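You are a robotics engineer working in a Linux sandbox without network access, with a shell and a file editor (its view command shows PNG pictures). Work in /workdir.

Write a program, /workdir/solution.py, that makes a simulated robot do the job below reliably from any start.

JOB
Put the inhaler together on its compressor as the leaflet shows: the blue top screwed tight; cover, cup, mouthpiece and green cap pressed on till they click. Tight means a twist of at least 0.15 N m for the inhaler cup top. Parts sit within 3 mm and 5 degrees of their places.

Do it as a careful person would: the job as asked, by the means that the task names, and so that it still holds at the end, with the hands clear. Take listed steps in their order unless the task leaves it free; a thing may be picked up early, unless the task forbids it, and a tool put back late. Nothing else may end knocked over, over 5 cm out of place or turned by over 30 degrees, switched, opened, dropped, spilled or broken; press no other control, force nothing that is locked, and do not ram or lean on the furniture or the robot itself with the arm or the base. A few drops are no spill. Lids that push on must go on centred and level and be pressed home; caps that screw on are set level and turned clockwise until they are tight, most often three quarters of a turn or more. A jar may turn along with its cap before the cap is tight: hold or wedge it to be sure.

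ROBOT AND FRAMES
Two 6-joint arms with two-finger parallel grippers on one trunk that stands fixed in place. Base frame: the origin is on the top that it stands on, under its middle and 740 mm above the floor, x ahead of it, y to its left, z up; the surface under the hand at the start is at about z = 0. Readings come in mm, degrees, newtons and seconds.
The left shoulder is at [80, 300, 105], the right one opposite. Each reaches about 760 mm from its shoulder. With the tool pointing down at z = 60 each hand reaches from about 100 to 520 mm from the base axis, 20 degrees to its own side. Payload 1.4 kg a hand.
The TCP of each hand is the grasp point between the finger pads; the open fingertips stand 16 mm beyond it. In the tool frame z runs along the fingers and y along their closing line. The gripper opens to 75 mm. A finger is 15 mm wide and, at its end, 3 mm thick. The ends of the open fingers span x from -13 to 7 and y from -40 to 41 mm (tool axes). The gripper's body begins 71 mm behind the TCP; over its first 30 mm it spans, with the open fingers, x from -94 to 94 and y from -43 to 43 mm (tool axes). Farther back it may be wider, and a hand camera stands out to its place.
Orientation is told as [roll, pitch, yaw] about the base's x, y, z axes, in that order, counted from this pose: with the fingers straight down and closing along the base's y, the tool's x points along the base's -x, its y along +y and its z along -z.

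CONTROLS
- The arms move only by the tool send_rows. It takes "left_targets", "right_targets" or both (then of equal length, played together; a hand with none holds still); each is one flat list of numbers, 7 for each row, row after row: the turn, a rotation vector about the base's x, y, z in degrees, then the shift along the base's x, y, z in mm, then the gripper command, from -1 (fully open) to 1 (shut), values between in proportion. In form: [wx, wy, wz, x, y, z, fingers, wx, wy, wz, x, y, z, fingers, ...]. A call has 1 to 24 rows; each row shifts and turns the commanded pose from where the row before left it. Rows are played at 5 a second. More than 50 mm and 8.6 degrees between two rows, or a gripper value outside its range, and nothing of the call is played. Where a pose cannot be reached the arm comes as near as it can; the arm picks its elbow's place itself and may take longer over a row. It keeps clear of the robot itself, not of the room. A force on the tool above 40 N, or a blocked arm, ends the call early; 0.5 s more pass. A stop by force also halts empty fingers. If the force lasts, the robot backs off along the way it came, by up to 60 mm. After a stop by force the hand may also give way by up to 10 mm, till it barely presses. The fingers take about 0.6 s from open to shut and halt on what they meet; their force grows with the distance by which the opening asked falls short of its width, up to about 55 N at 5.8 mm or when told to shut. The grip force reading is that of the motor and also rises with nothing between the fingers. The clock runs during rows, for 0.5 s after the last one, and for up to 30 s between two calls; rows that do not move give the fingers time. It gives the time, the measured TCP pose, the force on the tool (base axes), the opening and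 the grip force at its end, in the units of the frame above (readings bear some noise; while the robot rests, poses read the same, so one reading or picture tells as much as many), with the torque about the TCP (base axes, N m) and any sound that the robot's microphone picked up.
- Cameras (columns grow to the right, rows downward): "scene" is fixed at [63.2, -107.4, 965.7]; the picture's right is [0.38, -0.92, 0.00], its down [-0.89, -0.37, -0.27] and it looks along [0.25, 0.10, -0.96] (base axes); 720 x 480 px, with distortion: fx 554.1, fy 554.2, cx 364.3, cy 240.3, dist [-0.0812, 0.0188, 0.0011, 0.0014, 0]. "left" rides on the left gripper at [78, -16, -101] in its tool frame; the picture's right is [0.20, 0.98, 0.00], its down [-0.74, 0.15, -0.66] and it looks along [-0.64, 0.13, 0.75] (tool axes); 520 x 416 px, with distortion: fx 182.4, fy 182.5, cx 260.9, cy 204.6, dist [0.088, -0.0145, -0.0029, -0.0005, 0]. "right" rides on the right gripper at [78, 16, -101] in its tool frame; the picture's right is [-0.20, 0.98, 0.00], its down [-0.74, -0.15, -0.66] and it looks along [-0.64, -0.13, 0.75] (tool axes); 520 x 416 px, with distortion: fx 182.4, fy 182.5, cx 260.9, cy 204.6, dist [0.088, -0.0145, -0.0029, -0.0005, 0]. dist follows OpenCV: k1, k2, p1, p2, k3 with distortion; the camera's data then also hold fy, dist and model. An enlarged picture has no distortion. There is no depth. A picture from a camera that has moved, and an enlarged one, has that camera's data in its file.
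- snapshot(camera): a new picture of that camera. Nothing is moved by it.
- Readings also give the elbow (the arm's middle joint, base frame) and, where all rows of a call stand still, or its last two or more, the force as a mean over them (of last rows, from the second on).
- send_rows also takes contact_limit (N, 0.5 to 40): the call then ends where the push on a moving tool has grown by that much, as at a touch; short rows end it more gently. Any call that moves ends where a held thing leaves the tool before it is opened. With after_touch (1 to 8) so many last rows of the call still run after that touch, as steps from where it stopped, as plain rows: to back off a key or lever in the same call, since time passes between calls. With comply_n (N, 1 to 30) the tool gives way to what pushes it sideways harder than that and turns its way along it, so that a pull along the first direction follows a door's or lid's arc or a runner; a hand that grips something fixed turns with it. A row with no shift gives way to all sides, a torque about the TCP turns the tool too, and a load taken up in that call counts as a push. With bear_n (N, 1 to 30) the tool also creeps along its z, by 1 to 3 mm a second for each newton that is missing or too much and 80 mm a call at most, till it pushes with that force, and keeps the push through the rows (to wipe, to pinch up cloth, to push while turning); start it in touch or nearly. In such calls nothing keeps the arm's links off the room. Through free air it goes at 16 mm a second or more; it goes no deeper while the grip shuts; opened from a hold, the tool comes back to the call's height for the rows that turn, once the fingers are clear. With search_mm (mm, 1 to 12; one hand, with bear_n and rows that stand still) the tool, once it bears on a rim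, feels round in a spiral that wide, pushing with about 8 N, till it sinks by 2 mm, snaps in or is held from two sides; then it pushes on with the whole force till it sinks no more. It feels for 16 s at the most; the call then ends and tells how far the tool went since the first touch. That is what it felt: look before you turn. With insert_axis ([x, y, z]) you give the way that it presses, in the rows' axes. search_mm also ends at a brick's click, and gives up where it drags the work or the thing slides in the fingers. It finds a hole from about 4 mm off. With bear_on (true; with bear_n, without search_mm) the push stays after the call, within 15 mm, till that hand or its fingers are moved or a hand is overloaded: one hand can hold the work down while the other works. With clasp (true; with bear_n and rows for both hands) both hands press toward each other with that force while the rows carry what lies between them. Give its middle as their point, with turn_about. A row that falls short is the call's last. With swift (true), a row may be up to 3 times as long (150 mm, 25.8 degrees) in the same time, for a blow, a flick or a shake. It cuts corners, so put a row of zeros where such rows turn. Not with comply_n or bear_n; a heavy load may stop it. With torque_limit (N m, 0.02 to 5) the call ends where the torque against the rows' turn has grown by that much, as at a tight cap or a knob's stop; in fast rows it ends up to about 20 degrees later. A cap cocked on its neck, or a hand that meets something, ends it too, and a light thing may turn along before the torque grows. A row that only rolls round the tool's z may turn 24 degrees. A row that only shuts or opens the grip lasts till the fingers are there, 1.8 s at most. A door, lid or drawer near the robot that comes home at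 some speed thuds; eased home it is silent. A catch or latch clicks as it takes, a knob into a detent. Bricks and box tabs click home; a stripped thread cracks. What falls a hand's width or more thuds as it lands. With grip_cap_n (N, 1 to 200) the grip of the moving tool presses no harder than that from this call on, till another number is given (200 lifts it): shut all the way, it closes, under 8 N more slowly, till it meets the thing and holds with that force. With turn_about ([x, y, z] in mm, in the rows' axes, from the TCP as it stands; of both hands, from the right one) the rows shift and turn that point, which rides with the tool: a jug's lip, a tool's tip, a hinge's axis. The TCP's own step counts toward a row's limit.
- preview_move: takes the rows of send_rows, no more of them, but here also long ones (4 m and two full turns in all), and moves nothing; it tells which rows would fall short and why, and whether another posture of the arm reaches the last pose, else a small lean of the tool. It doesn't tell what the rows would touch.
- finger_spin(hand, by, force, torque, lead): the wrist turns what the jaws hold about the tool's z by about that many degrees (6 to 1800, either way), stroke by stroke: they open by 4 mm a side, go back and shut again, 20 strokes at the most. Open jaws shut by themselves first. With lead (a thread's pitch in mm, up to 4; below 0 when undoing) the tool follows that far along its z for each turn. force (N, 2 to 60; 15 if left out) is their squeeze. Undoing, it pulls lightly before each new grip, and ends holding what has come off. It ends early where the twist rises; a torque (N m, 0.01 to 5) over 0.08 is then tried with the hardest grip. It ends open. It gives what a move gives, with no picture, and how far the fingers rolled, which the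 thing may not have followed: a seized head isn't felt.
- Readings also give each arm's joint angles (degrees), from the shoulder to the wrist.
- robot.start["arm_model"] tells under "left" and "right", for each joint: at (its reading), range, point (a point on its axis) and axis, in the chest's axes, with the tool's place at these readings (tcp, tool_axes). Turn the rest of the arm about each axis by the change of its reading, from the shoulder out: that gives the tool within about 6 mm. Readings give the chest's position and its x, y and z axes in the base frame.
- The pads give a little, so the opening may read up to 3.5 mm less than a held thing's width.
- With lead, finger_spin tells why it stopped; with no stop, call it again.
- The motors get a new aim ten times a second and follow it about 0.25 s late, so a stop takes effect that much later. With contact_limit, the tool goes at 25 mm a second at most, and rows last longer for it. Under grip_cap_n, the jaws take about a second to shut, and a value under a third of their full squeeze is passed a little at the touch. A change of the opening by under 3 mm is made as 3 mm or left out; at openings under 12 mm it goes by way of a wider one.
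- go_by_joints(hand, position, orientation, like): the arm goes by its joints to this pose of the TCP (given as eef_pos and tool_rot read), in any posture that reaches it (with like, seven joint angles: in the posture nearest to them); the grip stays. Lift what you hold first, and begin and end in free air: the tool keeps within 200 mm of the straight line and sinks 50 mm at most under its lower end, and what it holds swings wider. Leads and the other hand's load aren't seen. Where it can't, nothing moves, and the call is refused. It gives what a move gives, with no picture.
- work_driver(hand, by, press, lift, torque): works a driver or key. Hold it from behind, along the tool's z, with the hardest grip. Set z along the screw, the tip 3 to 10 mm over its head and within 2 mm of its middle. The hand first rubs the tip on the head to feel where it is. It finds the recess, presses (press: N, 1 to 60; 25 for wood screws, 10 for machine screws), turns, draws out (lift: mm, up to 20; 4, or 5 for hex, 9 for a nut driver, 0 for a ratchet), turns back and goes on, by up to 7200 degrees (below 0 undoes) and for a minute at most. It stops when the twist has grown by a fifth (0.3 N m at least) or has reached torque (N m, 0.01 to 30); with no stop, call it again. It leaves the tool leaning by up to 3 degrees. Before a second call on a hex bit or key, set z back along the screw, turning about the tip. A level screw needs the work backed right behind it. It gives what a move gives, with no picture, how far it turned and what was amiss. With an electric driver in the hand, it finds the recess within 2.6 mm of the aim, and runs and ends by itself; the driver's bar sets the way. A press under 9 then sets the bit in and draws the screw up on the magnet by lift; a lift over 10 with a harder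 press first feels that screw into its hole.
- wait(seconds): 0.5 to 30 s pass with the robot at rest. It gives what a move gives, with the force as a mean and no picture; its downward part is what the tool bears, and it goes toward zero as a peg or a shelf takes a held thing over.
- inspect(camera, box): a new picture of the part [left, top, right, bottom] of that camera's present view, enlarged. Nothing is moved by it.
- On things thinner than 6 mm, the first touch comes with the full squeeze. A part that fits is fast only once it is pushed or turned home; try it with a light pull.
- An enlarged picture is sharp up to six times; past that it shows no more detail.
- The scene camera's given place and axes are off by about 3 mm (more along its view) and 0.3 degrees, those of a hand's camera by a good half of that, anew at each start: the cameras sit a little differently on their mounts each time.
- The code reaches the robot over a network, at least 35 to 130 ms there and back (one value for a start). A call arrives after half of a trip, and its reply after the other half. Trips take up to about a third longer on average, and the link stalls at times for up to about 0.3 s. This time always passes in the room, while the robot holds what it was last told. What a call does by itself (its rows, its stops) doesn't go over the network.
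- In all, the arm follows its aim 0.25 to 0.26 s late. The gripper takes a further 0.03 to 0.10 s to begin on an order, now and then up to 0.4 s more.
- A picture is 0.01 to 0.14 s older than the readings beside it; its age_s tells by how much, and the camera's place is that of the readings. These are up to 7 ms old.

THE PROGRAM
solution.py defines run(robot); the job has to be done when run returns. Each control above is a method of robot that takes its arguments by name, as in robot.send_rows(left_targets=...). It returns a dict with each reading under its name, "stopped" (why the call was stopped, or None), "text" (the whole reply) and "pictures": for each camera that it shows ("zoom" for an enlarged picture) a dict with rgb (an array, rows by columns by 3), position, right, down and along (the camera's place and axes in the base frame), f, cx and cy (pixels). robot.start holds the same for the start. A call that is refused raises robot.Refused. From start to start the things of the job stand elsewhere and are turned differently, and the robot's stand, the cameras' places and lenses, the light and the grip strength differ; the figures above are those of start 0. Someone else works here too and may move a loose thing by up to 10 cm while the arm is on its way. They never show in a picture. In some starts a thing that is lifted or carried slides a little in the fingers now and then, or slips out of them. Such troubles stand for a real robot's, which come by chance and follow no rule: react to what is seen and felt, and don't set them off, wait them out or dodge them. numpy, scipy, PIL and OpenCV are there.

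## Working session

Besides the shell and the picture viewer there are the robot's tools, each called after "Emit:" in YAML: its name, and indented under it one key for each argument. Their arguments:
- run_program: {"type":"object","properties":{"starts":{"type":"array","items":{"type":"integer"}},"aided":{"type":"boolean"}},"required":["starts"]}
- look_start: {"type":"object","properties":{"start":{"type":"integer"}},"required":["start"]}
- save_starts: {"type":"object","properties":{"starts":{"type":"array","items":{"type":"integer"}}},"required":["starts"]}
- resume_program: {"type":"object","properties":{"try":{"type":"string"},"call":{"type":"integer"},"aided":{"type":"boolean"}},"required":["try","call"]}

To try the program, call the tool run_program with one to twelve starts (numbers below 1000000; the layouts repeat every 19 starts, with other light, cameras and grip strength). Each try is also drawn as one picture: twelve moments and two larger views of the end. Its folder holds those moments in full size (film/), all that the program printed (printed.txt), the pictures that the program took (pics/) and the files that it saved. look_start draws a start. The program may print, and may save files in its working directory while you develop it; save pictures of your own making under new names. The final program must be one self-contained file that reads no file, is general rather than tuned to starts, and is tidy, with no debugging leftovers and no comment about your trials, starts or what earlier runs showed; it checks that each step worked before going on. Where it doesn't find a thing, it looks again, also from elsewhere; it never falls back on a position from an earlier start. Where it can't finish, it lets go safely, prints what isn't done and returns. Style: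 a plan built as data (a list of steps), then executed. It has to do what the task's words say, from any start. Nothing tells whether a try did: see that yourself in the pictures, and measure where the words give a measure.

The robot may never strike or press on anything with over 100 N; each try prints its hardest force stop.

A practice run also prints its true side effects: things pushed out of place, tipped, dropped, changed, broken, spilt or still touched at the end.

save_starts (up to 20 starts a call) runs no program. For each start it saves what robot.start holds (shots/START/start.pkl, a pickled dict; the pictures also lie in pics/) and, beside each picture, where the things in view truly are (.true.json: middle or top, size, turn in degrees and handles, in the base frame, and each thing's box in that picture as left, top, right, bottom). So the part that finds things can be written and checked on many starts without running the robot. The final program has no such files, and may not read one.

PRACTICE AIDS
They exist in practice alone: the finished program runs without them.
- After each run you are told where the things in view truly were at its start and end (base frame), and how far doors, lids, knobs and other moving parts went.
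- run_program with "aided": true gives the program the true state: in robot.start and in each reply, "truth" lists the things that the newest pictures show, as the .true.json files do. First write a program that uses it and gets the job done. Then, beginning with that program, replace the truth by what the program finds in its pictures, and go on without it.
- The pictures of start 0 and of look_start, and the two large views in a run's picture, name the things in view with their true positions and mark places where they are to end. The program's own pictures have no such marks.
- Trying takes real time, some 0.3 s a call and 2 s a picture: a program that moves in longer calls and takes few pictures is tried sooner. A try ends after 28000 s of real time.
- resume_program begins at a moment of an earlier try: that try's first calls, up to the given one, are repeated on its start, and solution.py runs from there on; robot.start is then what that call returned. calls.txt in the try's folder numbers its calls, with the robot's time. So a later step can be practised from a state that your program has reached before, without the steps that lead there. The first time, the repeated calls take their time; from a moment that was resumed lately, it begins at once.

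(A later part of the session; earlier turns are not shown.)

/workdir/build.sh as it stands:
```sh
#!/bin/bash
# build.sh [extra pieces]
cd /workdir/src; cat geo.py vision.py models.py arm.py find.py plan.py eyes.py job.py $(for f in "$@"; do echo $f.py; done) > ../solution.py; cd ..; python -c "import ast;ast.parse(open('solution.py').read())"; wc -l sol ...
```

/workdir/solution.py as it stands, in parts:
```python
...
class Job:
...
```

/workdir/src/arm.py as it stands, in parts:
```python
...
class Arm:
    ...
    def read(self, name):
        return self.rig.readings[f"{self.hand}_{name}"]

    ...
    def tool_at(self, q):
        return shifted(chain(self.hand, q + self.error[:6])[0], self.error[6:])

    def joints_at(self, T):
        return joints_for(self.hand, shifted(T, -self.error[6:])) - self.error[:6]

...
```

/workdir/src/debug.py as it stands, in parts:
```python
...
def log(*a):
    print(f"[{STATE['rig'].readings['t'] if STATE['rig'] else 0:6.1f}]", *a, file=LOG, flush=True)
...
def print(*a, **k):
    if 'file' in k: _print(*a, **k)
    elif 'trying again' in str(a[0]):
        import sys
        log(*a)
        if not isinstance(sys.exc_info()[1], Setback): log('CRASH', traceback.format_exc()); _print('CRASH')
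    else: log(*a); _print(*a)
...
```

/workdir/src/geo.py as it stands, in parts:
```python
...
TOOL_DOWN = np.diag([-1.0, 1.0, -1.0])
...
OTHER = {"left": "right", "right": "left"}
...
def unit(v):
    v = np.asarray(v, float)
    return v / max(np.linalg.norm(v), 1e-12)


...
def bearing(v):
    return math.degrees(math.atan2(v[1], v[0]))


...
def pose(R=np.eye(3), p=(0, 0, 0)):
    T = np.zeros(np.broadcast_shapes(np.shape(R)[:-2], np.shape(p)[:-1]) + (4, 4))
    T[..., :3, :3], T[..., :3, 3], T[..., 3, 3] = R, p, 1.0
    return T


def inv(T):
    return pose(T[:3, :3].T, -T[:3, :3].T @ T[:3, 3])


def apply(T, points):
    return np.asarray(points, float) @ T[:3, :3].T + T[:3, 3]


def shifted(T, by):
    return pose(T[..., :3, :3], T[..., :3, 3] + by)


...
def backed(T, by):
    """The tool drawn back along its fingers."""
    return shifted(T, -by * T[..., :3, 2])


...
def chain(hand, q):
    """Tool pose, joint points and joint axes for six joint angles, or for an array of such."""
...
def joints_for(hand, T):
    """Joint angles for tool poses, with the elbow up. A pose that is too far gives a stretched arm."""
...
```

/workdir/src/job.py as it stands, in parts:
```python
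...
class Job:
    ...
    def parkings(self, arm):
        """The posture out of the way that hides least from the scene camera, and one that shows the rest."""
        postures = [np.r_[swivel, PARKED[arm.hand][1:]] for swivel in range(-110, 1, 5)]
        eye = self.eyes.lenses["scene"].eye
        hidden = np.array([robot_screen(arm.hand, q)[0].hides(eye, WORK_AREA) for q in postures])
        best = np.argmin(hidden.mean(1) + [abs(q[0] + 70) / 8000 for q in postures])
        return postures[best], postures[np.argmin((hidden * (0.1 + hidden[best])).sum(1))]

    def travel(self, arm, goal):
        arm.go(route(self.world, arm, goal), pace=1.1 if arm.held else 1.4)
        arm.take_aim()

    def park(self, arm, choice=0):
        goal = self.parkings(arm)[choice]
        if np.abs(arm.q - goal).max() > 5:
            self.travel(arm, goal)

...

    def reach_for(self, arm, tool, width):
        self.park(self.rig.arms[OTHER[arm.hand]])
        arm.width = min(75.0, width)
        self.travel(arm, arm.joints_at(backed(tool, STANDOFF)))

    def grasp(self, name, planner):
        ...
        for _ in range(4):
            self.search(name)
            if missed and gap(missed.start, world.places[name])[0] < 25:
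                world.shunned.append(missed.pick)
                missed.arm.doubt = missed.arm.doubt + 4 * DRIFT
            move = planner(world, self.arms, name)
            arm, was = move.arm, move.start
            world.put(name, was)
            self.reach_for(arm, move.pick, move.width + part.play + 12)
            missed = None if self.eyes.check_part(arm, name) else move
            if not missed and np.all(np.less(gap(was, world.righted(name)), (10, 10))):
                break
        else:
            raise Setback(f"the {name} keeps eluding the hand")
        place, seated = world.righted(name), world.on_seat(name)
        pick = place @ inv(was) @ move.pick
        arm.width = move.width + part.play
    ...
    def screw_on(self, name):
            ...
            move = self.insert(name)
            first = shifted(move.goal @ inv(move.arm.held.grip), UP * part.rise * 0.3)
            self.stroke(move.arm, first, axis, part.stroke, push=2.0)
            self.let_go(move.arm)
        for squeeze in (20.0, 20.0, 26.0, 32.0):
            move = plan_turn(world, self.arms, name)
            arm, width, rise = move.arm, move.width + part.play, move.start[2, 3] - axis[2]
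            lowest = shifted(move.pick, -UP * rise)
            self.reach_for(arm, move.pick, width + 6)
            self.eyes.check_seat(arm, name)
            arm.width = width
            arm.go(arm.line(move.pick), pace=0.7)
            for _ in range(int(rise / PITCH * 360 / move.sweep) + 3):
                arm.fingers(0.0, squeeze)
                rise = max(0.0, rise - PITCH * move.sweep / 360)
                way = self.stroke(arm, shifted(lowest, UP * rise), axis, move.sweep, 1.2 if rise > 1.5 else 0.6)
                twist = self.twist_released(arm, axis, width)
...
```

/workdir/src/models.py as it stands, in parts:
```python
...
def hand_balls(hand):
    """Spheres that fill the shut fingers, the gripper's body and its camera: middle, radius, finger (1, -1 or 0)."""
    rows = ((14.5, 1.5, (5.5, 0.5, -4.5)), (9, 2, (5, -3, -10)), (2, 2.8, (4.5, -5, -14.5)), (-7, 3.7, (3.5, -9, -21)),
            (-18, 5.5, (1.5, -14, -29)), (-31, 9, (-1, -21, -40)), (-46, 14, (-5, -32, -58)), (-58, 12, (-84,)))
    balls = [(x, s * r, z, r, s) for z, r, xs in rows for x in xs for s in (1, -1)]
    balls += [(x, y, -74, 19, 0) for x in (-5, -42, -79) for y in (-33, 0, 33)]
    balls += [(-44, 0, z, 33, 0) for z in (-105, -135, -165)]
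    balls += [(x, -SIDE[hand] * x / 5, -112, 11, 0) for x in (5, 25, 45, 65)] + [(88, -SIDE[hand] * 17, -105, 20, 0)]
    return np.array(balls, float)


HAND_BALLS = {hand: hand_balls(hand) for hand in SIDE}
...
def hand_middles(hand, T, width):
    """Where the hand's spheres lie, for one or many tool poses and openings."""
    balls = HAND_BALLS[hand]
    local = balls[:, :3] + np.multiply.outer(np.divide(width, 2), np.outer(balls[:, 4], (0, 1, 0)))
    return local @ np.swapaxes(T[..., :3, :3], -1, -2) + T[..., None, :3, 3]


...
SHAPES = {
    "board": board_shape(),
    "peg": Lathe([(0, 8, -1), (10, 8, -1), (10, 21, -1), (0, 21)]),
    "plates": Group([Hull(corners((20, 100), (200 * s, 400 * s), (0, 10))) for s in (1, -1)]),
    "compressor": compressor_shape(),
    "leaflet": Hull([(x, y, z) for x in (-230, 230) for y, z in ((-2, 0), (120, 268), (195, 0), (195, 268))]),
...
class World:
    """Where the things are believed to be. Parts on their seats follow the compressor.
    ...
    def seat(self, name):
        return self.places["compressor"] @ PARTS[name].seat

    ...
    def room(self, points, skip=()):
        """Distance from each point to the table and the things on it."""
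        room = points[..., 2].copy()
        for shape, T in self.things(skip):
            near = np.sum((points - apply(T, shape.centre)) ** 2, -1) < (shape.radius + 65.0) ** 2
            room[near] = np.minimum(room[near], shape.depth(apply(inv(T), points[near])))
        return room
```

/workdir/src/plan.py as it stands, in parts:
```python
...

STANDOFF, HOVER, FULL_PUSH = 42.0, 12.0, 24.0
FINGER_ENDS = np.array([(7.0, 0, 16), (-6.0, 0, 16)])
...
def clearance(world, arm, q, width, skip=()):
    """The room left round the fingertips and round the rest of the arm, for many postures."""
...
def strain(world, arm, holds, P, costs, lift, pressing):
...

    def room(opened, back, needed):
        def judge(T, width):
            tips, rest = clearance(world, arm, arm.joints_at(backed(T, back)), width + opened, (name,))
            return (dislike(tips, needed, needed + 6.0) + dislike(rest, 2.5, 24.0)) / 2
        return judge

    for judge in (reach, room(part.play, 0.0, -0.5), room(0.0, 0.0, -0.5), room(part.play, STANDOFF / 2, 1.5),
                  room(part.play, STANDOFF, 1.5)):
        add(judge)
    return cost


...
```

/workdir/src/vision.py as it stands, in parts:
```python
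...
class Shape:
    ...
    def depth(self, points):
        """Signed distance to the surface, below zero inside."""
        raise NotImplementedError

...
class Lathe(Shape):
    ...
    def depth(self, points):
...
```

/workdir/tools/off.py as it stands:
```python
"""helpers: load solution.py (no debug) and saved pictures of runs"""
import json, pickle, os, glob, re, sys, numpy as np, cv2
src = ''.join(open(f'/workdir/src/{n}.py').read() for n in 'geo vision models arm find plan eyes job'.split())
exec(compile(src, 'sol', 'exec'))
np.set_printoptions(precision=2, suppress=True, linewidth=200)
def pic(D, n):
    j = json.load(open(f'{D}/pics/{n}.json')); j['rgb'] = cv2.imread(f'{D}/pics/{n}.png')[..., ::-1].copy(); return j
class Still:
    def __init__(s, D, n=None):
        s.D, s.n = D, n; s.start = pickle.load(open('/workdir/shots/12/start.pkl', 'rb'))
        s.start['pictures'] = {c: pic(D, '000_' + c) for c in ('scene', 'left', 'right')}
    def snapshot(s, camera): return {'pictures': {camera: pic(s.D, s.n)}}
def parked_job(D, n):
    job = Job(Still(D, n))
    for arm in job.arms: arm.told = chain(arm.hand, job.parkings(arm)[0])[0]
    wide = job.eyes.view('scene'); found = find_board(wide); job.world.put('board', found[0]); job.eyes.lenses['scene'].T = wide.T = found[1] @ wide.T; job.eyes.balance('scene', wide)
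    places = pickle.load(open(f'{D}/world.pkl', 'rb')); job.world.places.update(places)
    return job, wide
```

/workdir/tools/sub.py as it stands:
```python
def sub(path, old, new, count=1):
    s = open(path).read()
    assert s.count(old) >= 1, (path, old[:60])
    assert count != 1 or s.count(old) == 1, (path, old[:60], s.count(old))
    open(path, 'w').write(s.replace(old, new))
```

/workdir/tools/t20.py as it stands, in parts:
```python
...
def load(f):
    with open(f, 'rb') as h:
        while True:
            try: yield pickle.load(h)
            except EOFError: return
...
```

```bash
cd /workdir && cat > tools/t21.py <<'EOF'
exec(open('/workdir/tools/off.py').read())
D='runs/023_start30'
W = World(); W.places = pickle.load(open(D+'/world.pkl','rb'))
for n in ('filter','cover'): W.places[n] = W.seat(n)
for n,T in W.places.items(): print(n, T[:3,3], round(bearing(T[:3,0])))
err = np.array([-0.6,-0.4,0.7,0,-0.3,3.3,-2.9,1.1,-2.9])
for pos, rot, F, M in (([300.2, 8.0, 81.9], [-16.2, 24.3, 0.1], [-3.48, 5.99, 5.74], [0.59, -0.64, 0.21]), ([299.7, 6.0, 84.4], [-18.1, 24.6, -0.8], [6.71, 0.72, 12.5], [0.93, -1.08, -0.14])):
    told = pose(Rotation.from_euler('xyz', rot, degrees=True).as_matrix() @ TOOL_DOWN, pos)
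    q = joints_for('left', told); T, joints, _ = chain('left', q + err[:6]); T = shifted(T, err[6:])
    B = hand_middles('left', T, 72); r = HAND_BALLS['left'][:,3]
    print('q', q)
    for n in W.places:
        d = SHAPES[n].depth(apply(inv(W.places[n]), B)) - r
        if d.min() < 40: print('  ', n, round(d.min(),1), HAND_BALLS['left'][d.argmin()], B[d.argmin()])
    F=np.array(F); M=np.array(M)*1000
    p0 = np.cross(F, M)/ (F@F); print('  line of action (tool frame)', T[:3,:3].T @ p0, 'dir', T[:3,:3].T @ unit(F), 'world', T[:3,3]+p0)
EOF
python tools/t21.py; grep -E "^ *(17[3-9]|18[0-9])\." runs/023_start30/trace.txt | cut -c1-150; ls runs/023_start30/film | head -20; tail -5 runs/023_start30/printed.txt
```

```text
plates [0. 0. 0.] 0
peg [400.91 -51.25   0.  ] -90
board [335.83 109.71   0.  ] -90
compressor [345.54 175.05   0.  ] 83
leaflet [520.  -17.5   0. ] -90
cone [403.3  307.16   7.92] 0
cap [248.59 373.39   7.4 ] 0
top [ 420.7  -208.51    0.15] 0
filter [339.96 129.59  75.6 ] 83
mouthpiece [353.05 -60.39  22.52] -22
cover [339.96 129.59  75.6 ] 83
cup [236.1  -19.83  27.46] -169
q [35.36 39.16 70.89 80.31 62.84 36.46]
   compressor 3.3 [-84.  12. -58.  12.   1.] [388.17  78.1   83.6 ]
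   filter 33.3 [-32.  14. -46.  14.   1.] [336.26  73.13  95.14]
   cover 24.1 [-32.  14. -46.  14.   1.] [336.26  73.13  95.14]
   cup 35.4 [ 0.5 -1.5 14.5  1.5 -1. ] [298.84 -29.96  76.55]
  line of action (tool frame) [-65.16  41.3  -24.67] dir [ 0.58  0.56 -0.59] world [359.18  60.94  64.21]
q [35.16 38.83 71.32 79.78 61.33 35.8 ]
   compressor 4.7 [-84.  12. -58.  12.   1.] [387.82  76.01  83.65]
   filter 34.9 [-32.  14. -46.  14.   1.] [335.97  71.49  95.6 ]
   cover 25.7 [-32.  14. -46.  14.   1.] [335.97  71.49  95.6 ]
   cup 39.0 [-4.5 -1.5 14.5  1.5 -1. ] [302.76 -31.78  78.14]
  line of action (tool frame) [-80.01  57.2  -12.31] dir [-0.04 -0.26 -0.96] world [364.18  70.34  43.7 ]
 173.4 l play2/follow/go              lag  -0.12   1.38   0.77  -0.45  -0.41  -0.21 | moved   1.21  -0.42  -8.71   9.59   0.26   1.25 | slack   0.32  
 179.0 l play2/follow/go              lag  -0.79  -2.39  -0.77   2.17   4.48   1.43 | moved   4.82  26.34 -13.88   4.22 -35.21 -12.65 | slack   0.29  
 181.1 l play2/fingers/recover        lag   0.01   0.22  -0.30   0.18   0.02  -0.05 | moved   0.02   0.17  -0.40   0.12  -0.01  -0.05 | slack   0.29  
 183.2 l play2/follow/go              lag   0.39  -1.16   0.99  -0.61  -0.78   0.48 | moved  -1.73   1.10  -8.17   6.76   0.15  -1.99 | slack   0.29  
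 184.4 r play2/fingers/recover        lag   0.11   0.13   0.10   0.06   0.00   0.01 | moved   0.11   0.01  -0.01  -0.00   0.00   0.01 | slack   0.38  
 187.2 l play2/follow/go              lag  -0.98  -2.77  -2.09   1.64   2.97  -0.12 | moved   1.64  -1.36   8.87  -7.63  -1.86   1.27 | slack   0.31  
 189.2 l play2/fingers/recover        lag  -0.06   0.08  -0.22   0.15   0.01  -0.02 | moved  -0.06   0.06  -0.33   0.15  -0.02  -0.02 | slack   0.31  
00_0s.png
01_34s.png
02_67s.png
03_102s.png
04_154s.png
05_218s.png
06_308s.png
07_427s.png
08_598s.png
09_713s.png
10_837s.png
11_980s.png
The inhaler is put together.
```

```bash
cd /workdir && cat >> tools/t21.py <<'EOF'
job = Job(Still(D)); job.world.places = W.places
for a in job.arms: a.told = chain(a.hand, job.parkings(a)[0])[0]
arm = job.arms[0]; arm.error = err
pick = arm.tool_at(np.array([39,40,81,69,58,39.]))
for back in (0, 21, 42):
    print(back, [np.round(clearance(W, arm, arm.joints_at(backed(pick, back))[None], w, ('cup',))[1], 1) for w in (37.8, 59.8, 71.8)], arm.joints_at(backed(pick, back)))
EOF
python tools/t21.py | tail -3; python - <<'EOF'
import cv2, glob
EOF
ls runs/023_start30/pics | sed -n 1,12p
```

```text
0 [array([19.3]), array([16.3]), array([14.7])] [39. 40. 81. 69. 58. 39.]
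21 [array([14.8]), array([14.8]), array([13.2])] [37.46 39.94 77.04 73.97 58.29 37.22]
42 [array([13.9]), array([11.2]), array([5.4])] [35.96 40.26 72.51 79.1  58.59 35.48]
000_left.json
000_left.png
000_right.json
000_right.png
000_scene.json
000_scene.png
008_scene.json
008_scene.png
009_zoom.json
009_zoom.png
010_zoom.json
010_zoom.png
```

```bash
cd /workdir && python - <<'EOF'
exec(open('/workdir/tools/sub.py').read())
sub('src/models.py', "(-58, 12, (-84,))", "(-57, 15, (-83,))")
sub('src/plan.py', "STANDOFF, HOVER, FULL_PUSH = 42.0, 12.0, 24.0", "STANDOFF, HOVER, GAPE, FULL_PUSH = 42.0, 12.0, 12.0, 24.0")
sub('src/plan.py', "arm.joints_at(backed(T, back)), width + opened, (name,))", "arm.joints_at(backed(T, back)), np.minimum(width + opened, 75), (name,))")
sub('src/plan.py', "room(part.play, STANDOFF, 1.5)):", "room(part.play + GAPE, STANDOFF, 1.5)):")
sub('src/job.py', '''    def reach_for(self, arm, tool, width):
        self.park(self.rig.arms[OTHER[arm.hand]])
        arm.width = min(75.0, width)
        self.travel(arm, arm.joints_at(backed(tool, STANDOFF)))
''', '''    def reach_for(self, move, part):
        """Bring the hand before a part, opened so wide that its camera sees it."""
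        arm = move.arm
        self.park(self.rig.arms[OTHER[arm.hand]])
        arm.width = min(75.0, move.width + part.play + GAPE)
        self.travel(arm, arm.joints_at(backed(move.pick, STANDOFF)))
''')
sub('src/job.py', "self.reach_for(arm, move.pick, move.width + part.play + 12)", "self.reach_for(move, part)")
sub('src/job.py', "self.reach_for(arm, move.pick, width + 6)", "self.reach_for(move, part)")
EOF
for s in 44 32 33 34 35 36 37; do L=$((s % 19)); [ -f worlds/$L.pkl ] || cp runs/023_start$s/world.pkl worlds/$L.pkl; done; ls worlds; ./build.sh debug
cat > tools/mockall.sh <<'EOF'
#!/bin/bash
cd /workdir; export OMP_NUM_THREADS=1 OPENBLAS_NUM_THREADS=1
printf '%s\n' "$@" | xargs -P2 -I{} sh -c 'python tools/fake.py {} 2>&1 | tail -2 | tr "\n" " "; echo " setbacks $(grep -c SETBACK /tmp/fake$(echo {} | cut -d" " -f1)/log.txt) via $(grep -c " via " /tmp/fake$(echo {} | cut -d" " -f1)/log.txt)"'
EOF
chmod +x tools/mockall.sh; tools/mockall.sh 18 13 17 12 16 11 0 1 2 3 4 5 6 7
```

```text
0.pkl
1.pkl
10.pkl
11.pkl
12.pkl
13.pkl
14.pkl
15.pkl
16.pkl
17.pkl
18.pkl
2.pkl
3.pkl
4.pkl
5.pkl
6.pkl
7.pkl
8.pkl
9.pkl
2361 solution.py
The inhaler is put together. layout 18: 421 s, 193 calls, real 28 s  setbacks 1 via 1
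The inhaler is put together. layout 13: 483 s, 221 calls, real 42 s  setbacks 1 via 3
The inhaler is put together. layout 12: 428 s, 195 calls, real 25 s  setbacks 1 via 1
The inhaler is put together. layout 17: 455 s, 215 calls, real 40 s  setbacks 1 via 3
The inhaler is put together. layout 11: 458 s, 198 calls, real 37 s  setbacks 2 via 1
The inhaler is put together. layout 16: 483 s, 212 calls, real 41 s  setbacks 1 via 2
The inhaler is put together. layout 1: 378 s, 171 calls, real 18 s  setbacks 1 via 0
The inhaler is put together. layout 0: 434 s, 208 calls, real 36 s  setbacks 1 via 2
The inhaler is put together. layout 2: 404 s, 190 calls, real 28 s  setbacks 1 via 1
The inhaler is put together. layout 3: 455 s, 208 calls, real 39 s  setbacks 1 via 3
The inhaler is put together. layout 4: 504 s, 224 calls, real 37 s  setbacks 1 via 1
The inhaler is put together. layout 5: 457 s, 209 calls, real 32 s  setbacks 1 via 2
The inhaler is put together. layout 6: 471 s, 207 calls, real 31 s  setbacks 1 via 1
The inhaler is put together. layout 7: 531 s, 236 calls, real 40 s  setbacks 1 via 3
```

```bash
cd /workdir && grep -h SETBACK /tmp/fake*/log.txt | cut -c10-80 | sort | uniq -c | sort -rn | head; tools/mockall.sh 8 9 10 14 15 "12 0.03 1" "18 0.03 2" "13 0.05 3" "7 0.05 4" "3 0.08 5"; grep -h -E "CRASH|DROP" /tmp/fake*/log.txt | cut -c1-200 | head -20
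```

```text
      9 SETBACK the left arm stopped: torque
      7 SETBACK the right arm stopped: torque
      7 SETBACK the compressor isn't where it was
      3 SETBACK the top isn't in the hand
      3 SETBACK the cone isn't in the hand
      2 SETBACK the mouthpiece isn't in the hand
      2 SETBACK the left arm stopped: force
      2 SETBACK no way to take the cap to its place
      1 SETBACK the right arm stopped: the held thing left the tool
      1 SETBACK the right arm stopped: force
The inhaler is put together. layout 8: 469 s, 214 calls, real 36 s  setbacks 1 via 2
The inhaler is put together. layout 9: 481 s, 215 calls, real 40 s  setbacks 1 via 2
The inhaler is put together. layout 14: 394 s, 181 calls, real 19 s  setbacks 1 via 0
The inhaler is put together. layout 10: 494 s, 222 calls, real 39 s  setbacks 1 via 2
The inhaler is put together. layout 15: 426 s, 199 calls, real 34 s  setbacks 1 via 1
The inhaler is put together. layout 12: 476 s, 220 calls, real 29 s  setbacks 3 via 1
The inhaler is put together. layout 18: 467 s, 216 calls, real 31 s  setbacks 3 via 1
The inhaler is put together. layout 13: 637 s, 305 calls, real 50 s  setbacks 8 via 2
The inhaler is put together. layout 7: 716 s, 348 calls, real 50 s  setbacks 11 via 2
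The inhaler is put together. layout 3: 823 s, 407 calls, real 71 s  setbacks 18 via 4
[  90.4] DROP filter [171.5  60.    0.1] tilt 1 unseen False
[ 267.5] DROP cover [ 171.2 -160.7    0.3] tilt 1 unseen False
```

Emit:
run_program:
  starts: [31,35,37,32,36,57,40,42,43,46,47,48]
  aided: true

```text
start 31: the program ran to its end; ended at 943 s after 555 calls; force stops 0; side effects: none; picture: runs/024_start31/film.png
truly, at the start (base frame, mm): inhaler compressor middle [397.0, -21.0, 49.0], turned 84.0 degrees; felt air filter middle [174.0, 116.0, 9.0], turned 92.0 degrees; mist jet cone middle [362.0, 125.0, 31.0], turned 47.0 degrees; air filter cover middle [263.0, 172.0, 21.0], turned 176.0 degrees; inhaler medicine cup middle [244.0, 95.0, 27.0], turned -170.0 degrees; inhaler cup top middle [335.0, -232.0, 29.0], turned -36.0 degrees; inhaler mouthpiece middle [427.0, -171.0, 20.0], turned -130.0 degrees; air valve cap middle [216.0, 283.0, 12.0], turned 136.0 degrees; blue work board middle [339.0, 10.0, 11.0], turned -90.0 degrees; inhaler leaflet middle [612.0, -60.0, 133.0], turned -89.0 degrees
truly, at the end (base frame, mm): inhaler compressor middle [397.0, -21.0, 49.0], turned 84.0 degrees; mist jet cone middle [401.0, 19.0, 115.0], turned 161.0 degrees; air filter cover middle [392.0, -66.0, 89.0], turned -85.0 degrees; inhaler medicine cup middle [401.0, 19.0, 100.0], turned 69.0 degrees; inhaler cup top middle [401.0, 19.0, 136.0], turned 13.0 degrees; inhaler mouthpiece middle [420.0, 17.0, 164.0], turned 84.0 degrees; air valve cap middle [401.0, 19.0, 185.0], turned 54.0 degrees
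truly, parts that move: left sliding door slides from 0 (shut) to 519 (open) mm: 519 at the start, 519 to 519 on the way, 519 at the end
The inhaler is put together.

start 35: the program ran to its end; ended at 991 s after 550 calls; force stops 0; side effects: none; picture: runs/024_start35/film.png
truly, at the start (base frame, mm): inhaler compressor middle [326.0, -112.0, 49.0], turned -92.0 degrees; felt air filter middle [238.0, -45.0, 19.0], turned 68.0 degrees; mist jet cone middle [414.0, 41.0, 31.0], turned 86.0 degrees; air filter cover middle [190.0, 112.0, 19.0], turned -84.0 degrees; inhaler medicine cup middle [242.0, -281.0, 27.0], turned 2.0 degrees; inhaler cup top middle [396.0, -401.0, 25.0], turned 101.0 degrees; inhaler mouthpiece middle [429.0, -38.0, 20.0], turned -69.0 degrees; air valve cap middle [170.0, 206.0, 7.0], turned -159.0 degrees; blue work board middle [326.0, -112.0, 11.0], turned -92.0 degrees; inhaler leaflet middle [605.0, -70.0, 133.0], turned -87.0 degrees
truly, at the end (base frame, mm): inhaler compressor middle [326.0, -112.0, 49.0], turned -92.0 degrees; mist jet cone middle [325.0, -152.0, 115.0], turned 68.0 degrees; air filter cover middle [328.0, -66.0, 89.0], turned -173.0 degrees; inhaler medicine cup middle [325.0, -152.0, 100.0], turned -67.0 degrees; inhaler cup top middle [325.0, -152.0, 136.0], turned -110.0 degrees; inhaler mouthpiece middle [306.0, -150.0, 164.0], turned -94.0 degrees; air valve cap middle [324.0, -151.0, 185.0], turned -117.0 degrees
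truly, parts that move: left sliding door slides from 0 (shut) to 519 (open) mm: 519 at the start, 519 to 519 on the way, 519 at the end
The inhaler is put together.

start 37: the program ran to its end; ended at 919 s after 551 calls; force stops 0; side effects: none; picture: runs/024_start37/film.png
truly, at the start (base frame, mm): inhaler compressor middle [366.0, 119.0, 49.0], turned 170.0 degrees; felt air filter middle [221.0, -3.0, 19.0], turned 57.0 degrees; mist jet cone middle [450.0, -122.0, 31.0], turned 92.0 degrees; air filter cover middle [205.0, 114.0, 21.0], turned -177.0 degrees; inhaler medicine cup middle [252.0, -210.0, 27.0], turned -42.0 degrees; inhaler cup top middle [329.0, -241.0, 26.0], turned -18.0 degrees; inhaler mouthpiece middle [337.0, -170.0, 20.0], turned 14.0 degrees; air valve cap middle [222.0, 280.0, 15.0], turned -96.0 degrees; blue work board middle [334.0, 37.0, 11.0], turned -90.0 degrees; inhaler leaflet middle [599.0, 14.0, 133.0], turned -90.0 degrees
truly, at the end (base frame, mm): inhaler compressor middle [366.0, 120.0, 49.0], turned 170.0 degrees; mist jet cone middle [327.0, 126.0, 115.0], turned 99.0 degrees; air filter cover middle [411.0, 112.0, 89.0], turned -98.0 degrees; inhaler medicine cup middle [326.0, 126.0, 100.0], turned 178.0 degrees; inhaler cup top middle [326.0, 126.0, 136.0], turned 45.0 degrees; inhaler mouthpiece middle [329.0, 145.0, 164.0], turned 172.0 degrees; air valve cap middle [326.0, 126.0, 185.0], turned -120.0 degrees
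truly, parts that move: left sliding door slides from 0 (shut) to 519 (open) mm: 519 at the start, 519 to 519 on the way, 519 at the end
The inhaler is put together.

start 32: the program ran to its end; ended at 1759 s after 1015 calls; force stops 0; side effects: none; picture: runs/024_start32/film.png
truly, at the start (base frame, mm): inhaler compressor middle [342.0, -39.0, 49.0], turned 165.0 degrees; felt air filter middle [249.0, 111.0, 19.0], turned 105.0 degrees; mist jet cone middle [414.0, 177.0, 31.0], turned 75.0 degrees; air filter cover middle [422.0, 251.0, 21.0], turned 93.0 degrees; inhaler medicine cup middle [207.0, 36.0, 27.0], turned 169.0 degrees; inhaler cup top middle [444.0, -220.0, 29.0], turned 136.0 degrees; inhaler mouthpiece middle [353.0, -188.0, 20.0], turned -137.0 degrees; air valve cap middle [283.0, 332.0, 7.0], turned -147.0 degrees; blue work board middle [339.0, 13.0, 11.0], turned -90.0 degrees; inhaler leaflet middle [621.0, 44.0, 133.0], turned -90.0 degrees
truly, at the end (base frame, mm): inhaler compressor middle [336.0, -34.0, 49.0], turned 155.0 degrees; mist jet cone middle [300.0, -17.0, 115.0], turned 64.0 degrees; air filter cover middle [377.0, -54.0, 89.0], turned 41.0 degrees; inhaler medicine cup middle [300.0, -17.0, 100.0], turned 35.0 degrees; inhaler cup top middle [300.0, -17.0, 136.0], turned 160.0 degrees; inhaler mouthpiece middle [305.0, 0.0, 165.0], turned 162.0 degrees; air valve cap middle [283.0, 332.0, 7.0], turned -147.0 degrees
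Stopped: the mouthpiece could not be fitted.
Not fitted: mouthpiece, cap

start 36: the program ran to its end; ended at 952 s after 661 calls; force stops 0; side effects: none; picture: runs/024_start36/film.png
truly, at the start (base frame, mm): inhaler compressor middle [337.0, 4.0, 49.0], turned -92.0 degrees; felt air filter middle [250.0, 157.0, 19.0], turned -76.0 degrees; mist jet cone middle [465.0, -86.0, 31.0], turned 66.0 degrees; air filter cover middle [317.0, 132.0, 21.0], turned 61.0 degrees; inhaler medicine cup middle [249.0, -127.0, 27.0], turned 72.0 degrees; inhaler cup top middle [366.0, -256.0, 29.0], turned 167.0 degrees; inhaler mouthpiece middle [319.0, -164.0, 20.0], turned -153.0 degrees; air valve cap middle [229.0, 347.0, 7.0], turned -10.0 degrees; blue work board middle [337.0, 4.0, 11.0], turned -92.0 degrees; inhaler leaflet middle [612.0, -39.0, 133.0], turned -92.0 degrees
truly, at the end (base frame, mm): inhaler compressor middle [337.0, 4.0, 49.0], turned -92.0 degrees; mist jet cone middle [465.0, -86.0, 31.0], turned 66.0 degrees; air filter cover middle [338.0, 50.0, 89.0], turned -60.0 degrees; inhaler medicine cup middle [335.0, -36.0, 100.0], turned -172.0 degrees; inhaler cup top middle [366.0, -256.0, 29.0], turned 167.0 degrees; inhaler mouthpiece middle [319.0, -164.0, 21.0], turned -156.0 degrees; air valve cap middle [229.0, 347.0, 7.0], turned -10.0 degrees
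truly, parts that move: left sliding door slides from 0 (shut) to 519 (open) mm: 519 at the start, 519 to 519 on the way, 519 at the end
Stopped: the cup could not be fitted.
Not fitted: cup, cone, top, mouthpiece, cap

start 57: the program ran to its end; ended at 4104 s after 2271 calls; force stops 0; side effects: none; picture: runs/024_start57/film.png
truly, at the start (base frame, mm): inhaler compressor middle [418.0, -25.0, 49.0], turned 89.0 degrees; felt air filter middle [185.0, 12.0, 9.0], turned -91.0 degrees; mist jet cone middle [352.0, 183.0, 31.0], turned -60.0 degrees; air filter cover middle [290.0, 127.0, 21.0], turned 45.0 degrees; inhaler medicine cup middle [286.0, -98.0, 27.0], turned -12.0 degrees; inhaler cup top middle [369.0, -220.0, 29.0], turned -138.0 degrees; inhaler mouthpiece middle [371.0, -152.0, 31.0], turned -94.0 degrees; air valve cap middle [265.0, 263.0, 15.0], turned 148.0 degrees; blue work board middle [335.0, 11.0, 11.0], turned -94.0 degrees; inhaler leaflet middle [614.0, -44.0, 133.0], turned -88.0 degrees
truly, at the end (base frame, mm): inhaler compressor middle [418.0, -24.0, 49.0], turned 89.0 degrees; mist jet cone middle [419.0, 16.0, 115.0], turned 165.0 degrees; air filter cover middle [418.0, -70.0, 89.0], turned 75.0 degrees; inhaler medicine cup middle [419.0, 16.0, 100.0], turned 151.0 degrees; inhaler cup top middle [419.0, 16.0, 136.0], turned -48.0 degrees; inhaler mouthpiece middle [369.0, -147.0, 30.0], turned -105.0 degrees; air valve cap middle [266.0, 263.0, 15.0], turned 148.0 degrees
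truly, parts that move: left sliding door slides from 0 (shut) to 519 (open) mm: 519 at the start, 519 to 519 on the way, 519 at the end
Stopped: the mouthpiece could not be fitted.
Not fitted: mouthpiece, cap

start 40: the program ran to its end; ended at 1033 s after 585 calls; force stops 0; side effects: none; picture: runs/024_start40/film.png
truly, at the start (base frame, mm): inhaler compressor middle [408.0, 136.0, 49.0], turned 92.0 degrees; felt air filter middle [265.0, 87.0, 19.0], turned 27.0 degrees; mist jet cone middle [429.0, 14.0, 31.0], turned 126.0 degrees; air filter cover middle [447.0, 333.0, 21.0], turned -165.0 degrees; inhaler medicine cup middle [228.0, -117.0, 27.0], turned -14.0 degrees; inhaler cup top middle [429.0, -139.0, 29.0], turned 35.0 degrees; inhaler mouthpiece middle [324.0, 42.0, 20.0], turned -75.0 degrees; air valve cap middle [205.0, 408.0, 7.0], turned -35.0 degrees; blue work board middle [335.0, 93.0, 11.0], turned -88.0 degrees; inhaler leaflet middle [595.0, 97.0, 133.0], turned -90.0 degrees
truly, at the end (base frame, mm): inhaler compressor middle [409.0, 137.0, 49.0], turned 92.0 degrees; mist jet cone middle [408.0, 177.0, 115.0], turned 129.0 degrees; air filter cover middle [411.0, 91.0, 89.0], turned 121.0 degrees; inhaler medicine cup middle [408.0, 177.0, 100.0], turned -172.0 degrees; inhaler cup top middle [408.0, 177.0, 136.0], turned 42.0 degrees; inhaler mouthpiece middle [426.0, 177.0, 164.0], turned 92.0 degrees; air valve cap middle [408.0, 177.0, 185.0], turned 28.0 degrees
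truly, parts that move: left sliding door slides from 0 (shut) to 519 (open) mm: 519 at the start, 519 to 519 on the way, 519 at the end
The inhaler is put together.

start 42: the program ran to its end; ended at 1035 s after 606 calls; force stops 0; side effects: none; picture: runs/024_start42/film.png
truly, at the start (base frame, mm): inhaler compressor middle [339.0, 60.0, 49.0], turned -90.0 degrees; felt air filter middle [305.0, 176.0, 19.0], turned 175.0 degrees; mist jet cone middle [435.0, 170.0, 31.0], turned 171.0 degrees; air filter cover middle [228.0, 193.0, 21.0], turned 66.0 degrees; inhaler medicine cup middle [188.0, 146.0, 22.0], turned 112.0 degrees; inhaler cup top middle [375.0, -203.0, 29.0], turned 58.0 degrees; inhaler mouthpiece middle [454.0, 17.0, 20.0], turned 167.0 degrees; air valve cap middle [206.0, 334.0, 11.0], turned -179.0 degrees; blue work board middle [339.0, 60.0, 11.0], turned -90.0 degrees; inhaler leaflet middle [614.0, 53.0, 133.0], turned -91.0 degrees
truly, at the end (base frame, mm): inhaler compressor middle [339.0, 60.0, 49.0], turned -90.0 degrees; mist jet cone middle [339.0, 20.0, 115.0], turned -70.0 degrees; air filter cover middle [339.0, 106.0, 89.0], turned -85.0 degrees; inhaler medicine cup middle [339.0, 20.0, 100.0], turned -115.0 degrees; inhaler cup top middle [339.0, 20.0, 136.0], turned 58.0 degrees; inhaler mouthpiece middle [321.0, 20.0, 164.0], turned -92.0 degrees; air valve cap middle [339.0, 20.0, 185.0], turned 63.0 degrees
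truly, parts that move: left sliding door slides from 0 (shut) to 519 (open) mm: 519 at the start, 519 to 519 on the way, 519 at the end
The inhaler is put together.

start 43: the program ran to its end; ended at 985 s after 542 calls; force stops 0; side effects: none; picture: runs/024_start43/film.png
truly, at the start (base frame, mm): inhaler compressor middle [369.0, 54.0, 49.0], turned -97.0 degrees; felt air filter middle [216.0, 23.0, 19.0], turned 167.0 degrees; mist jet cone middle [410.0, 205.0, 31.0], turned 147.0 degrees; air filter cover middle [336.0, 278.0, 19.0], turned -21.0 degrees; inhaler medicine cup middle [120.0, -135.0, 19.0], turned 8.0 degrees; inhaler cup top middle [365.0, -229.0, 29.0], turned -87.0 degrees; inhaler mouthpiece middle [454.0, -82.0, 20.0], turned -69.0 degrees; air valve cap middle [276.0, 342.0, 7.0], turned 61.0 degrees; blue work board middle [337.0, 5.0, 11.0], turned -87.0 degrees; inhaler leaflet middle [608.0, -37.0, 133.0], turned -91.0 degrees
truly, at the end (base frame, mm): inhaler compressor middle [369.0, 54.0, 49.0], turned -96.0 degrees; mist jet cone middle [365.0, 15.0, 115.0], turned 124.0 degrees; air filter cover middle [375.0, 100.0, 89.0], turned -178.0 degrees; inhaler medicine cup middle [365.0, 14.0, 100.0], turned -55.0 degrees; inhaler cup top middle [365.0, 14.0, 136.0], turned -42.0 degrees; inhaler mouthpiece middle [347.0, 16.0, 164.0], turned -96.0 degrees; air valve cap middle [365.0, 14.0, 185.0], turned 129.0 degrees
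truly, parts that move: left sliding door slides from 0 (shut) to 519 (open) mm: 519 at the start, 519 to 519 on the way, 519 at the end
The inhaler is put together.

start 46: the program ran to its end; ended at 852 s after 481 calls; force stops 0; side effects: none; picture: runs/024_start46/film.png
truly, at the start (base frame, mm): inhaler compressor middle [396.0, 27.0, 49.0], turned -92.0 degrees; felt air filter middle [251.0, -98.0, 19.0], turned 95.0 degrees; mist jet cone middle [444.0, 187.0, 31.0], turned 91.0 degrees; air filter cover middle [212.0, 109.0, 21.0], turned 120.0 degrees; inhaler medicine cup middle [272.0, 14.0, 27.0], turned 176.0 degrees; inhaler cup top middle [440.0, -244.0, 29.0], turned -68.0 degrees; inhaler mouthpiece middle [315.0, -118.0, 20.0], turned -175.0 degrees; air valve cap middle [203.0, 220.0, 15.0], turned -114.0 degrees; blue work board middle [331.0, -7.0, 11.0], turned -86.0 degrees; inhaler leaflet middle [605.0, 30.0, 133.0], turned -91.0 degrees
truly, at the end (base frame, mm): inhaler compressor middle [396.0, 27.0, 49.0], turned -92.0 degrees; mist jet cone middle [395.0, -12.0, 115.0], turned 134.0 degrees; air filter cover middle [398.0, 73.0, 89.0], turned 177.0 degrees; inhaler medicine cup middle [395.0, -13.0, 100.0], turned -156.0 degrees; inhaler cup top middle [395.0, -13.0, 136.0], turned -40.0 degrees; inhaler mouthpiece middle [376.0, -12.0, 164.0], turned -93.0 degrees; air valve cap middle [395.0, -13.0, 185.0], turned -162.0 degrees
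truly, parts that move: left sliding door slides from 0 (shut) to 519 (open) mm: 519 at the start, 519 to 519 on the way, 519 at the end
The inhaler is put together.

start 47: the program ran to its end; ended at 1129 s after 618 calls; force stops 0; side effects: none; picture: runs/024_start47/film.png
truly, at the start (base frame, mm): inhaler compressor middle [392.0, 101.0, 49.0], turned 104.0 degrees; felt air filter middle [248.0, 14.0, 19.0], turned -174.0 degrees; mist jet cone middle [392.0, 243.0, 31.0], turned -22.0 degrees; air filter cover middle [220.0, 273.0, 21.0], turned 173.0 degrees; inhaler medicine cup middle [216.0, 79.0, 27.0], turned -87.0 degrees; inhaler cup top middle [363.0, -171.0, 26.0], turned 144.0 degrees; inhaler mouthpiece middle [393.0, -82.0, 20.0], turned -20.0 degrees; air valve cap middle [206.0, 372.0, 12.0], turned 65.0 degrees; blue work board middle [339.0, 110.0, 11.0], turned -90.0 degrees; inhaler leaflet middle [604.0, 57.0, 133.0], turned -87.0 degrees
truly, at the end (base frame, mm): inhaler compressor middle [392.0, 101.0, 49.0], turned 104.0 degrees; mist jet cone middle [382.0, 140.0, 115.0], turned -20.0 degrees; air filter cover middle [403.0, 57.0, 89.0], turned 7.0 degrees; inhaler medicine cup middle [383.0, 140.0, 100.0], turned 88.0 degrees; inhaler cup top middle [383.0, 140.0, 136.0], turned -143.0 degrees; inhaler mouthpiece middle [400.0, 145.0, 164.0], turned 106.0 degrees; air valve cap middle [383.0, 140.0, 185.0], turned -78.0 degrees
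truly, parts that move: left sliding door slides from 0 (shut) to 519 (open) mm: 519 at the start, 519 to 519 on the way, 519 at the end
The inhaler is put together.

start 48: the program ran to its end; ended at 1149 s after 656 calls; force stops 0; side effects: none; picture: runs/024_start48/film.png
truly, at the start (base frame, mm): inhaler compressor middle [354.0, 21.0, 49.0], turned -54.0 degrees; felt air filter middle [220.0, 244.0, 19.0], turned 64.0 degrees; mist jet cone middle [463.0, 163.0, 31.0], turned -58.0 degrees; air filter cover middle [442.0, 253.0, 21.0], turned -2.0 degrees; inhaler medicine cup middle [241.0, -220.0, 27.0], turned -49.0 degrees; inhaler cup top middle [391.0, -235.0, 29.0], turned 20.0 degrees; inhaler mouthpiece middle [375.0, -160.0, 20.0], turned 109.0 degrees; air valve cap middle [240.0, 370.0, 7.0], turned 75.0 degrees; blue work board middle [339.0, 10.0, 11.0], turned -90.0 degrees; inhaler leaflet middle [617.0, 58.0, 133.0], turned -91.0 degrees
truly, at the end (base frame, mm): inhaler compressor middle [353.0, 20.0, 49.0], turned -55.0 degrees; mist jet cone middle [376.0, -12.0, 115.0], turned 59.0 degrees; air filter cover middle [327.0, 58.0, 89.0], turned -178.0 degrees; inhaler medicine cup middle [376.0, -12.0, 100.0], turned -83.0 degrees; inhaler cup top middle [376.0, -12.0, 136.0], turned 52.0 degrees; inhaler mouthpiece middle [361.0, -23.0, 164.0], turned -54.0 degrees; air valve cap middle [376.0, -12.0, 185.0], turned -96.0 degrees
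truly, parts that move: left sliding door slides from 0 (shut) to 519 (open) mm: 519 at the start, 519 to 519 on the way, 519 at the end
The inhaler is put together.
```

```bash
cd /workdir && for d in runs/024_start*; do echo "== $d"; grep -E "SETBACK|DROP|CRASH|MULTI" $d/log.txt | grep -v "stopped: .*twist\|torque" | cut -c1-110 | awk '{k=$0; sub(/^\[[ 0-9.]*\]/,"",k); if(k==p){n++} else {if(n>0) print "      x" n+1; print; n=0}; p=k} END{if(n>0) print "      x" n+1}' | head -24; done
```

```text
== runs/024_start31
[ 394.5] SETBACK the cone has slid in the fingers
== runs/024_start32
[ 824.1] SETBACK the compressor isn't where it was
[ 989.4] SETBACK not found: compressor
      x8
[1759.1] SETBACK the mouthpiece could not be fitted
== runs/024_start35
[ 325.9]   grip top sup 0.35/0.35/MULTI0.41 n 178 [-0.4  0.8  1.2] [-0.3  0.3  0.1] op 42.6 21.9 ov084
[ 664.9]   grip mouthpiece sup 0.13/0.14/MULTI0.57 n 63 [ 2.8 -0.6  1.4] [ -2.  -29.4  -0.1] op 27.4 22.1 ov11
== runs/024_start36
[  58.1]   grip filter sup 0.33/0.37/MULTI0.38 n 111 [2.3 0.9 0.8] [-1.  6. -0.] op 17.9 7.3 ov014
[ 272.1] SETBACK the cup isn't on its seat
[ 369.6] SETBACK the cup keeps eluding the hand
      x3
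[ 636.6] SETBACK no way to take the cup to its place
[ 829.2] SETBACK the cup keeps eluding the hand
      x2
[ 944.7] SETBACK the cup could not be fitted
== runs/024_start37
== runs/024_start40
[ 810.4]   grip mouthpiece sup 0.34/0.33/MULTI0.42 n 64 [ 1.2 -3.4 -0. ] [ 5.4  0.7 -3.9] op 28.2 22.2 ov124
== runs/024_start42
== runs/024_start43
== runs/024_start46
== runs/024_start47
[ 395.1]   grip top sup 0.35/0.36/MULTI0.37 n 132 [-1.7  1.  -0.6] [ 0.4  0.6 -0.8] op 21.8 21.2 ov109
== runs/024_start48
== runs/024_start57
[ 107.0] SETBACK not found: compressor, filter, cover, cup, cone, top, mouthpiece, cap
[ 196.1] SETBACK not found: compressor, filter
      x6
[1040.7] SETBACK the cup isn't in the hand
[1223.3] SETBACK the cone has slid in the fingers
[1856.6] SETBACK the mouthpiece keeps eluding the hand
      x9
[4097.5] SETBACK the mouthpiece could not be fitted
```

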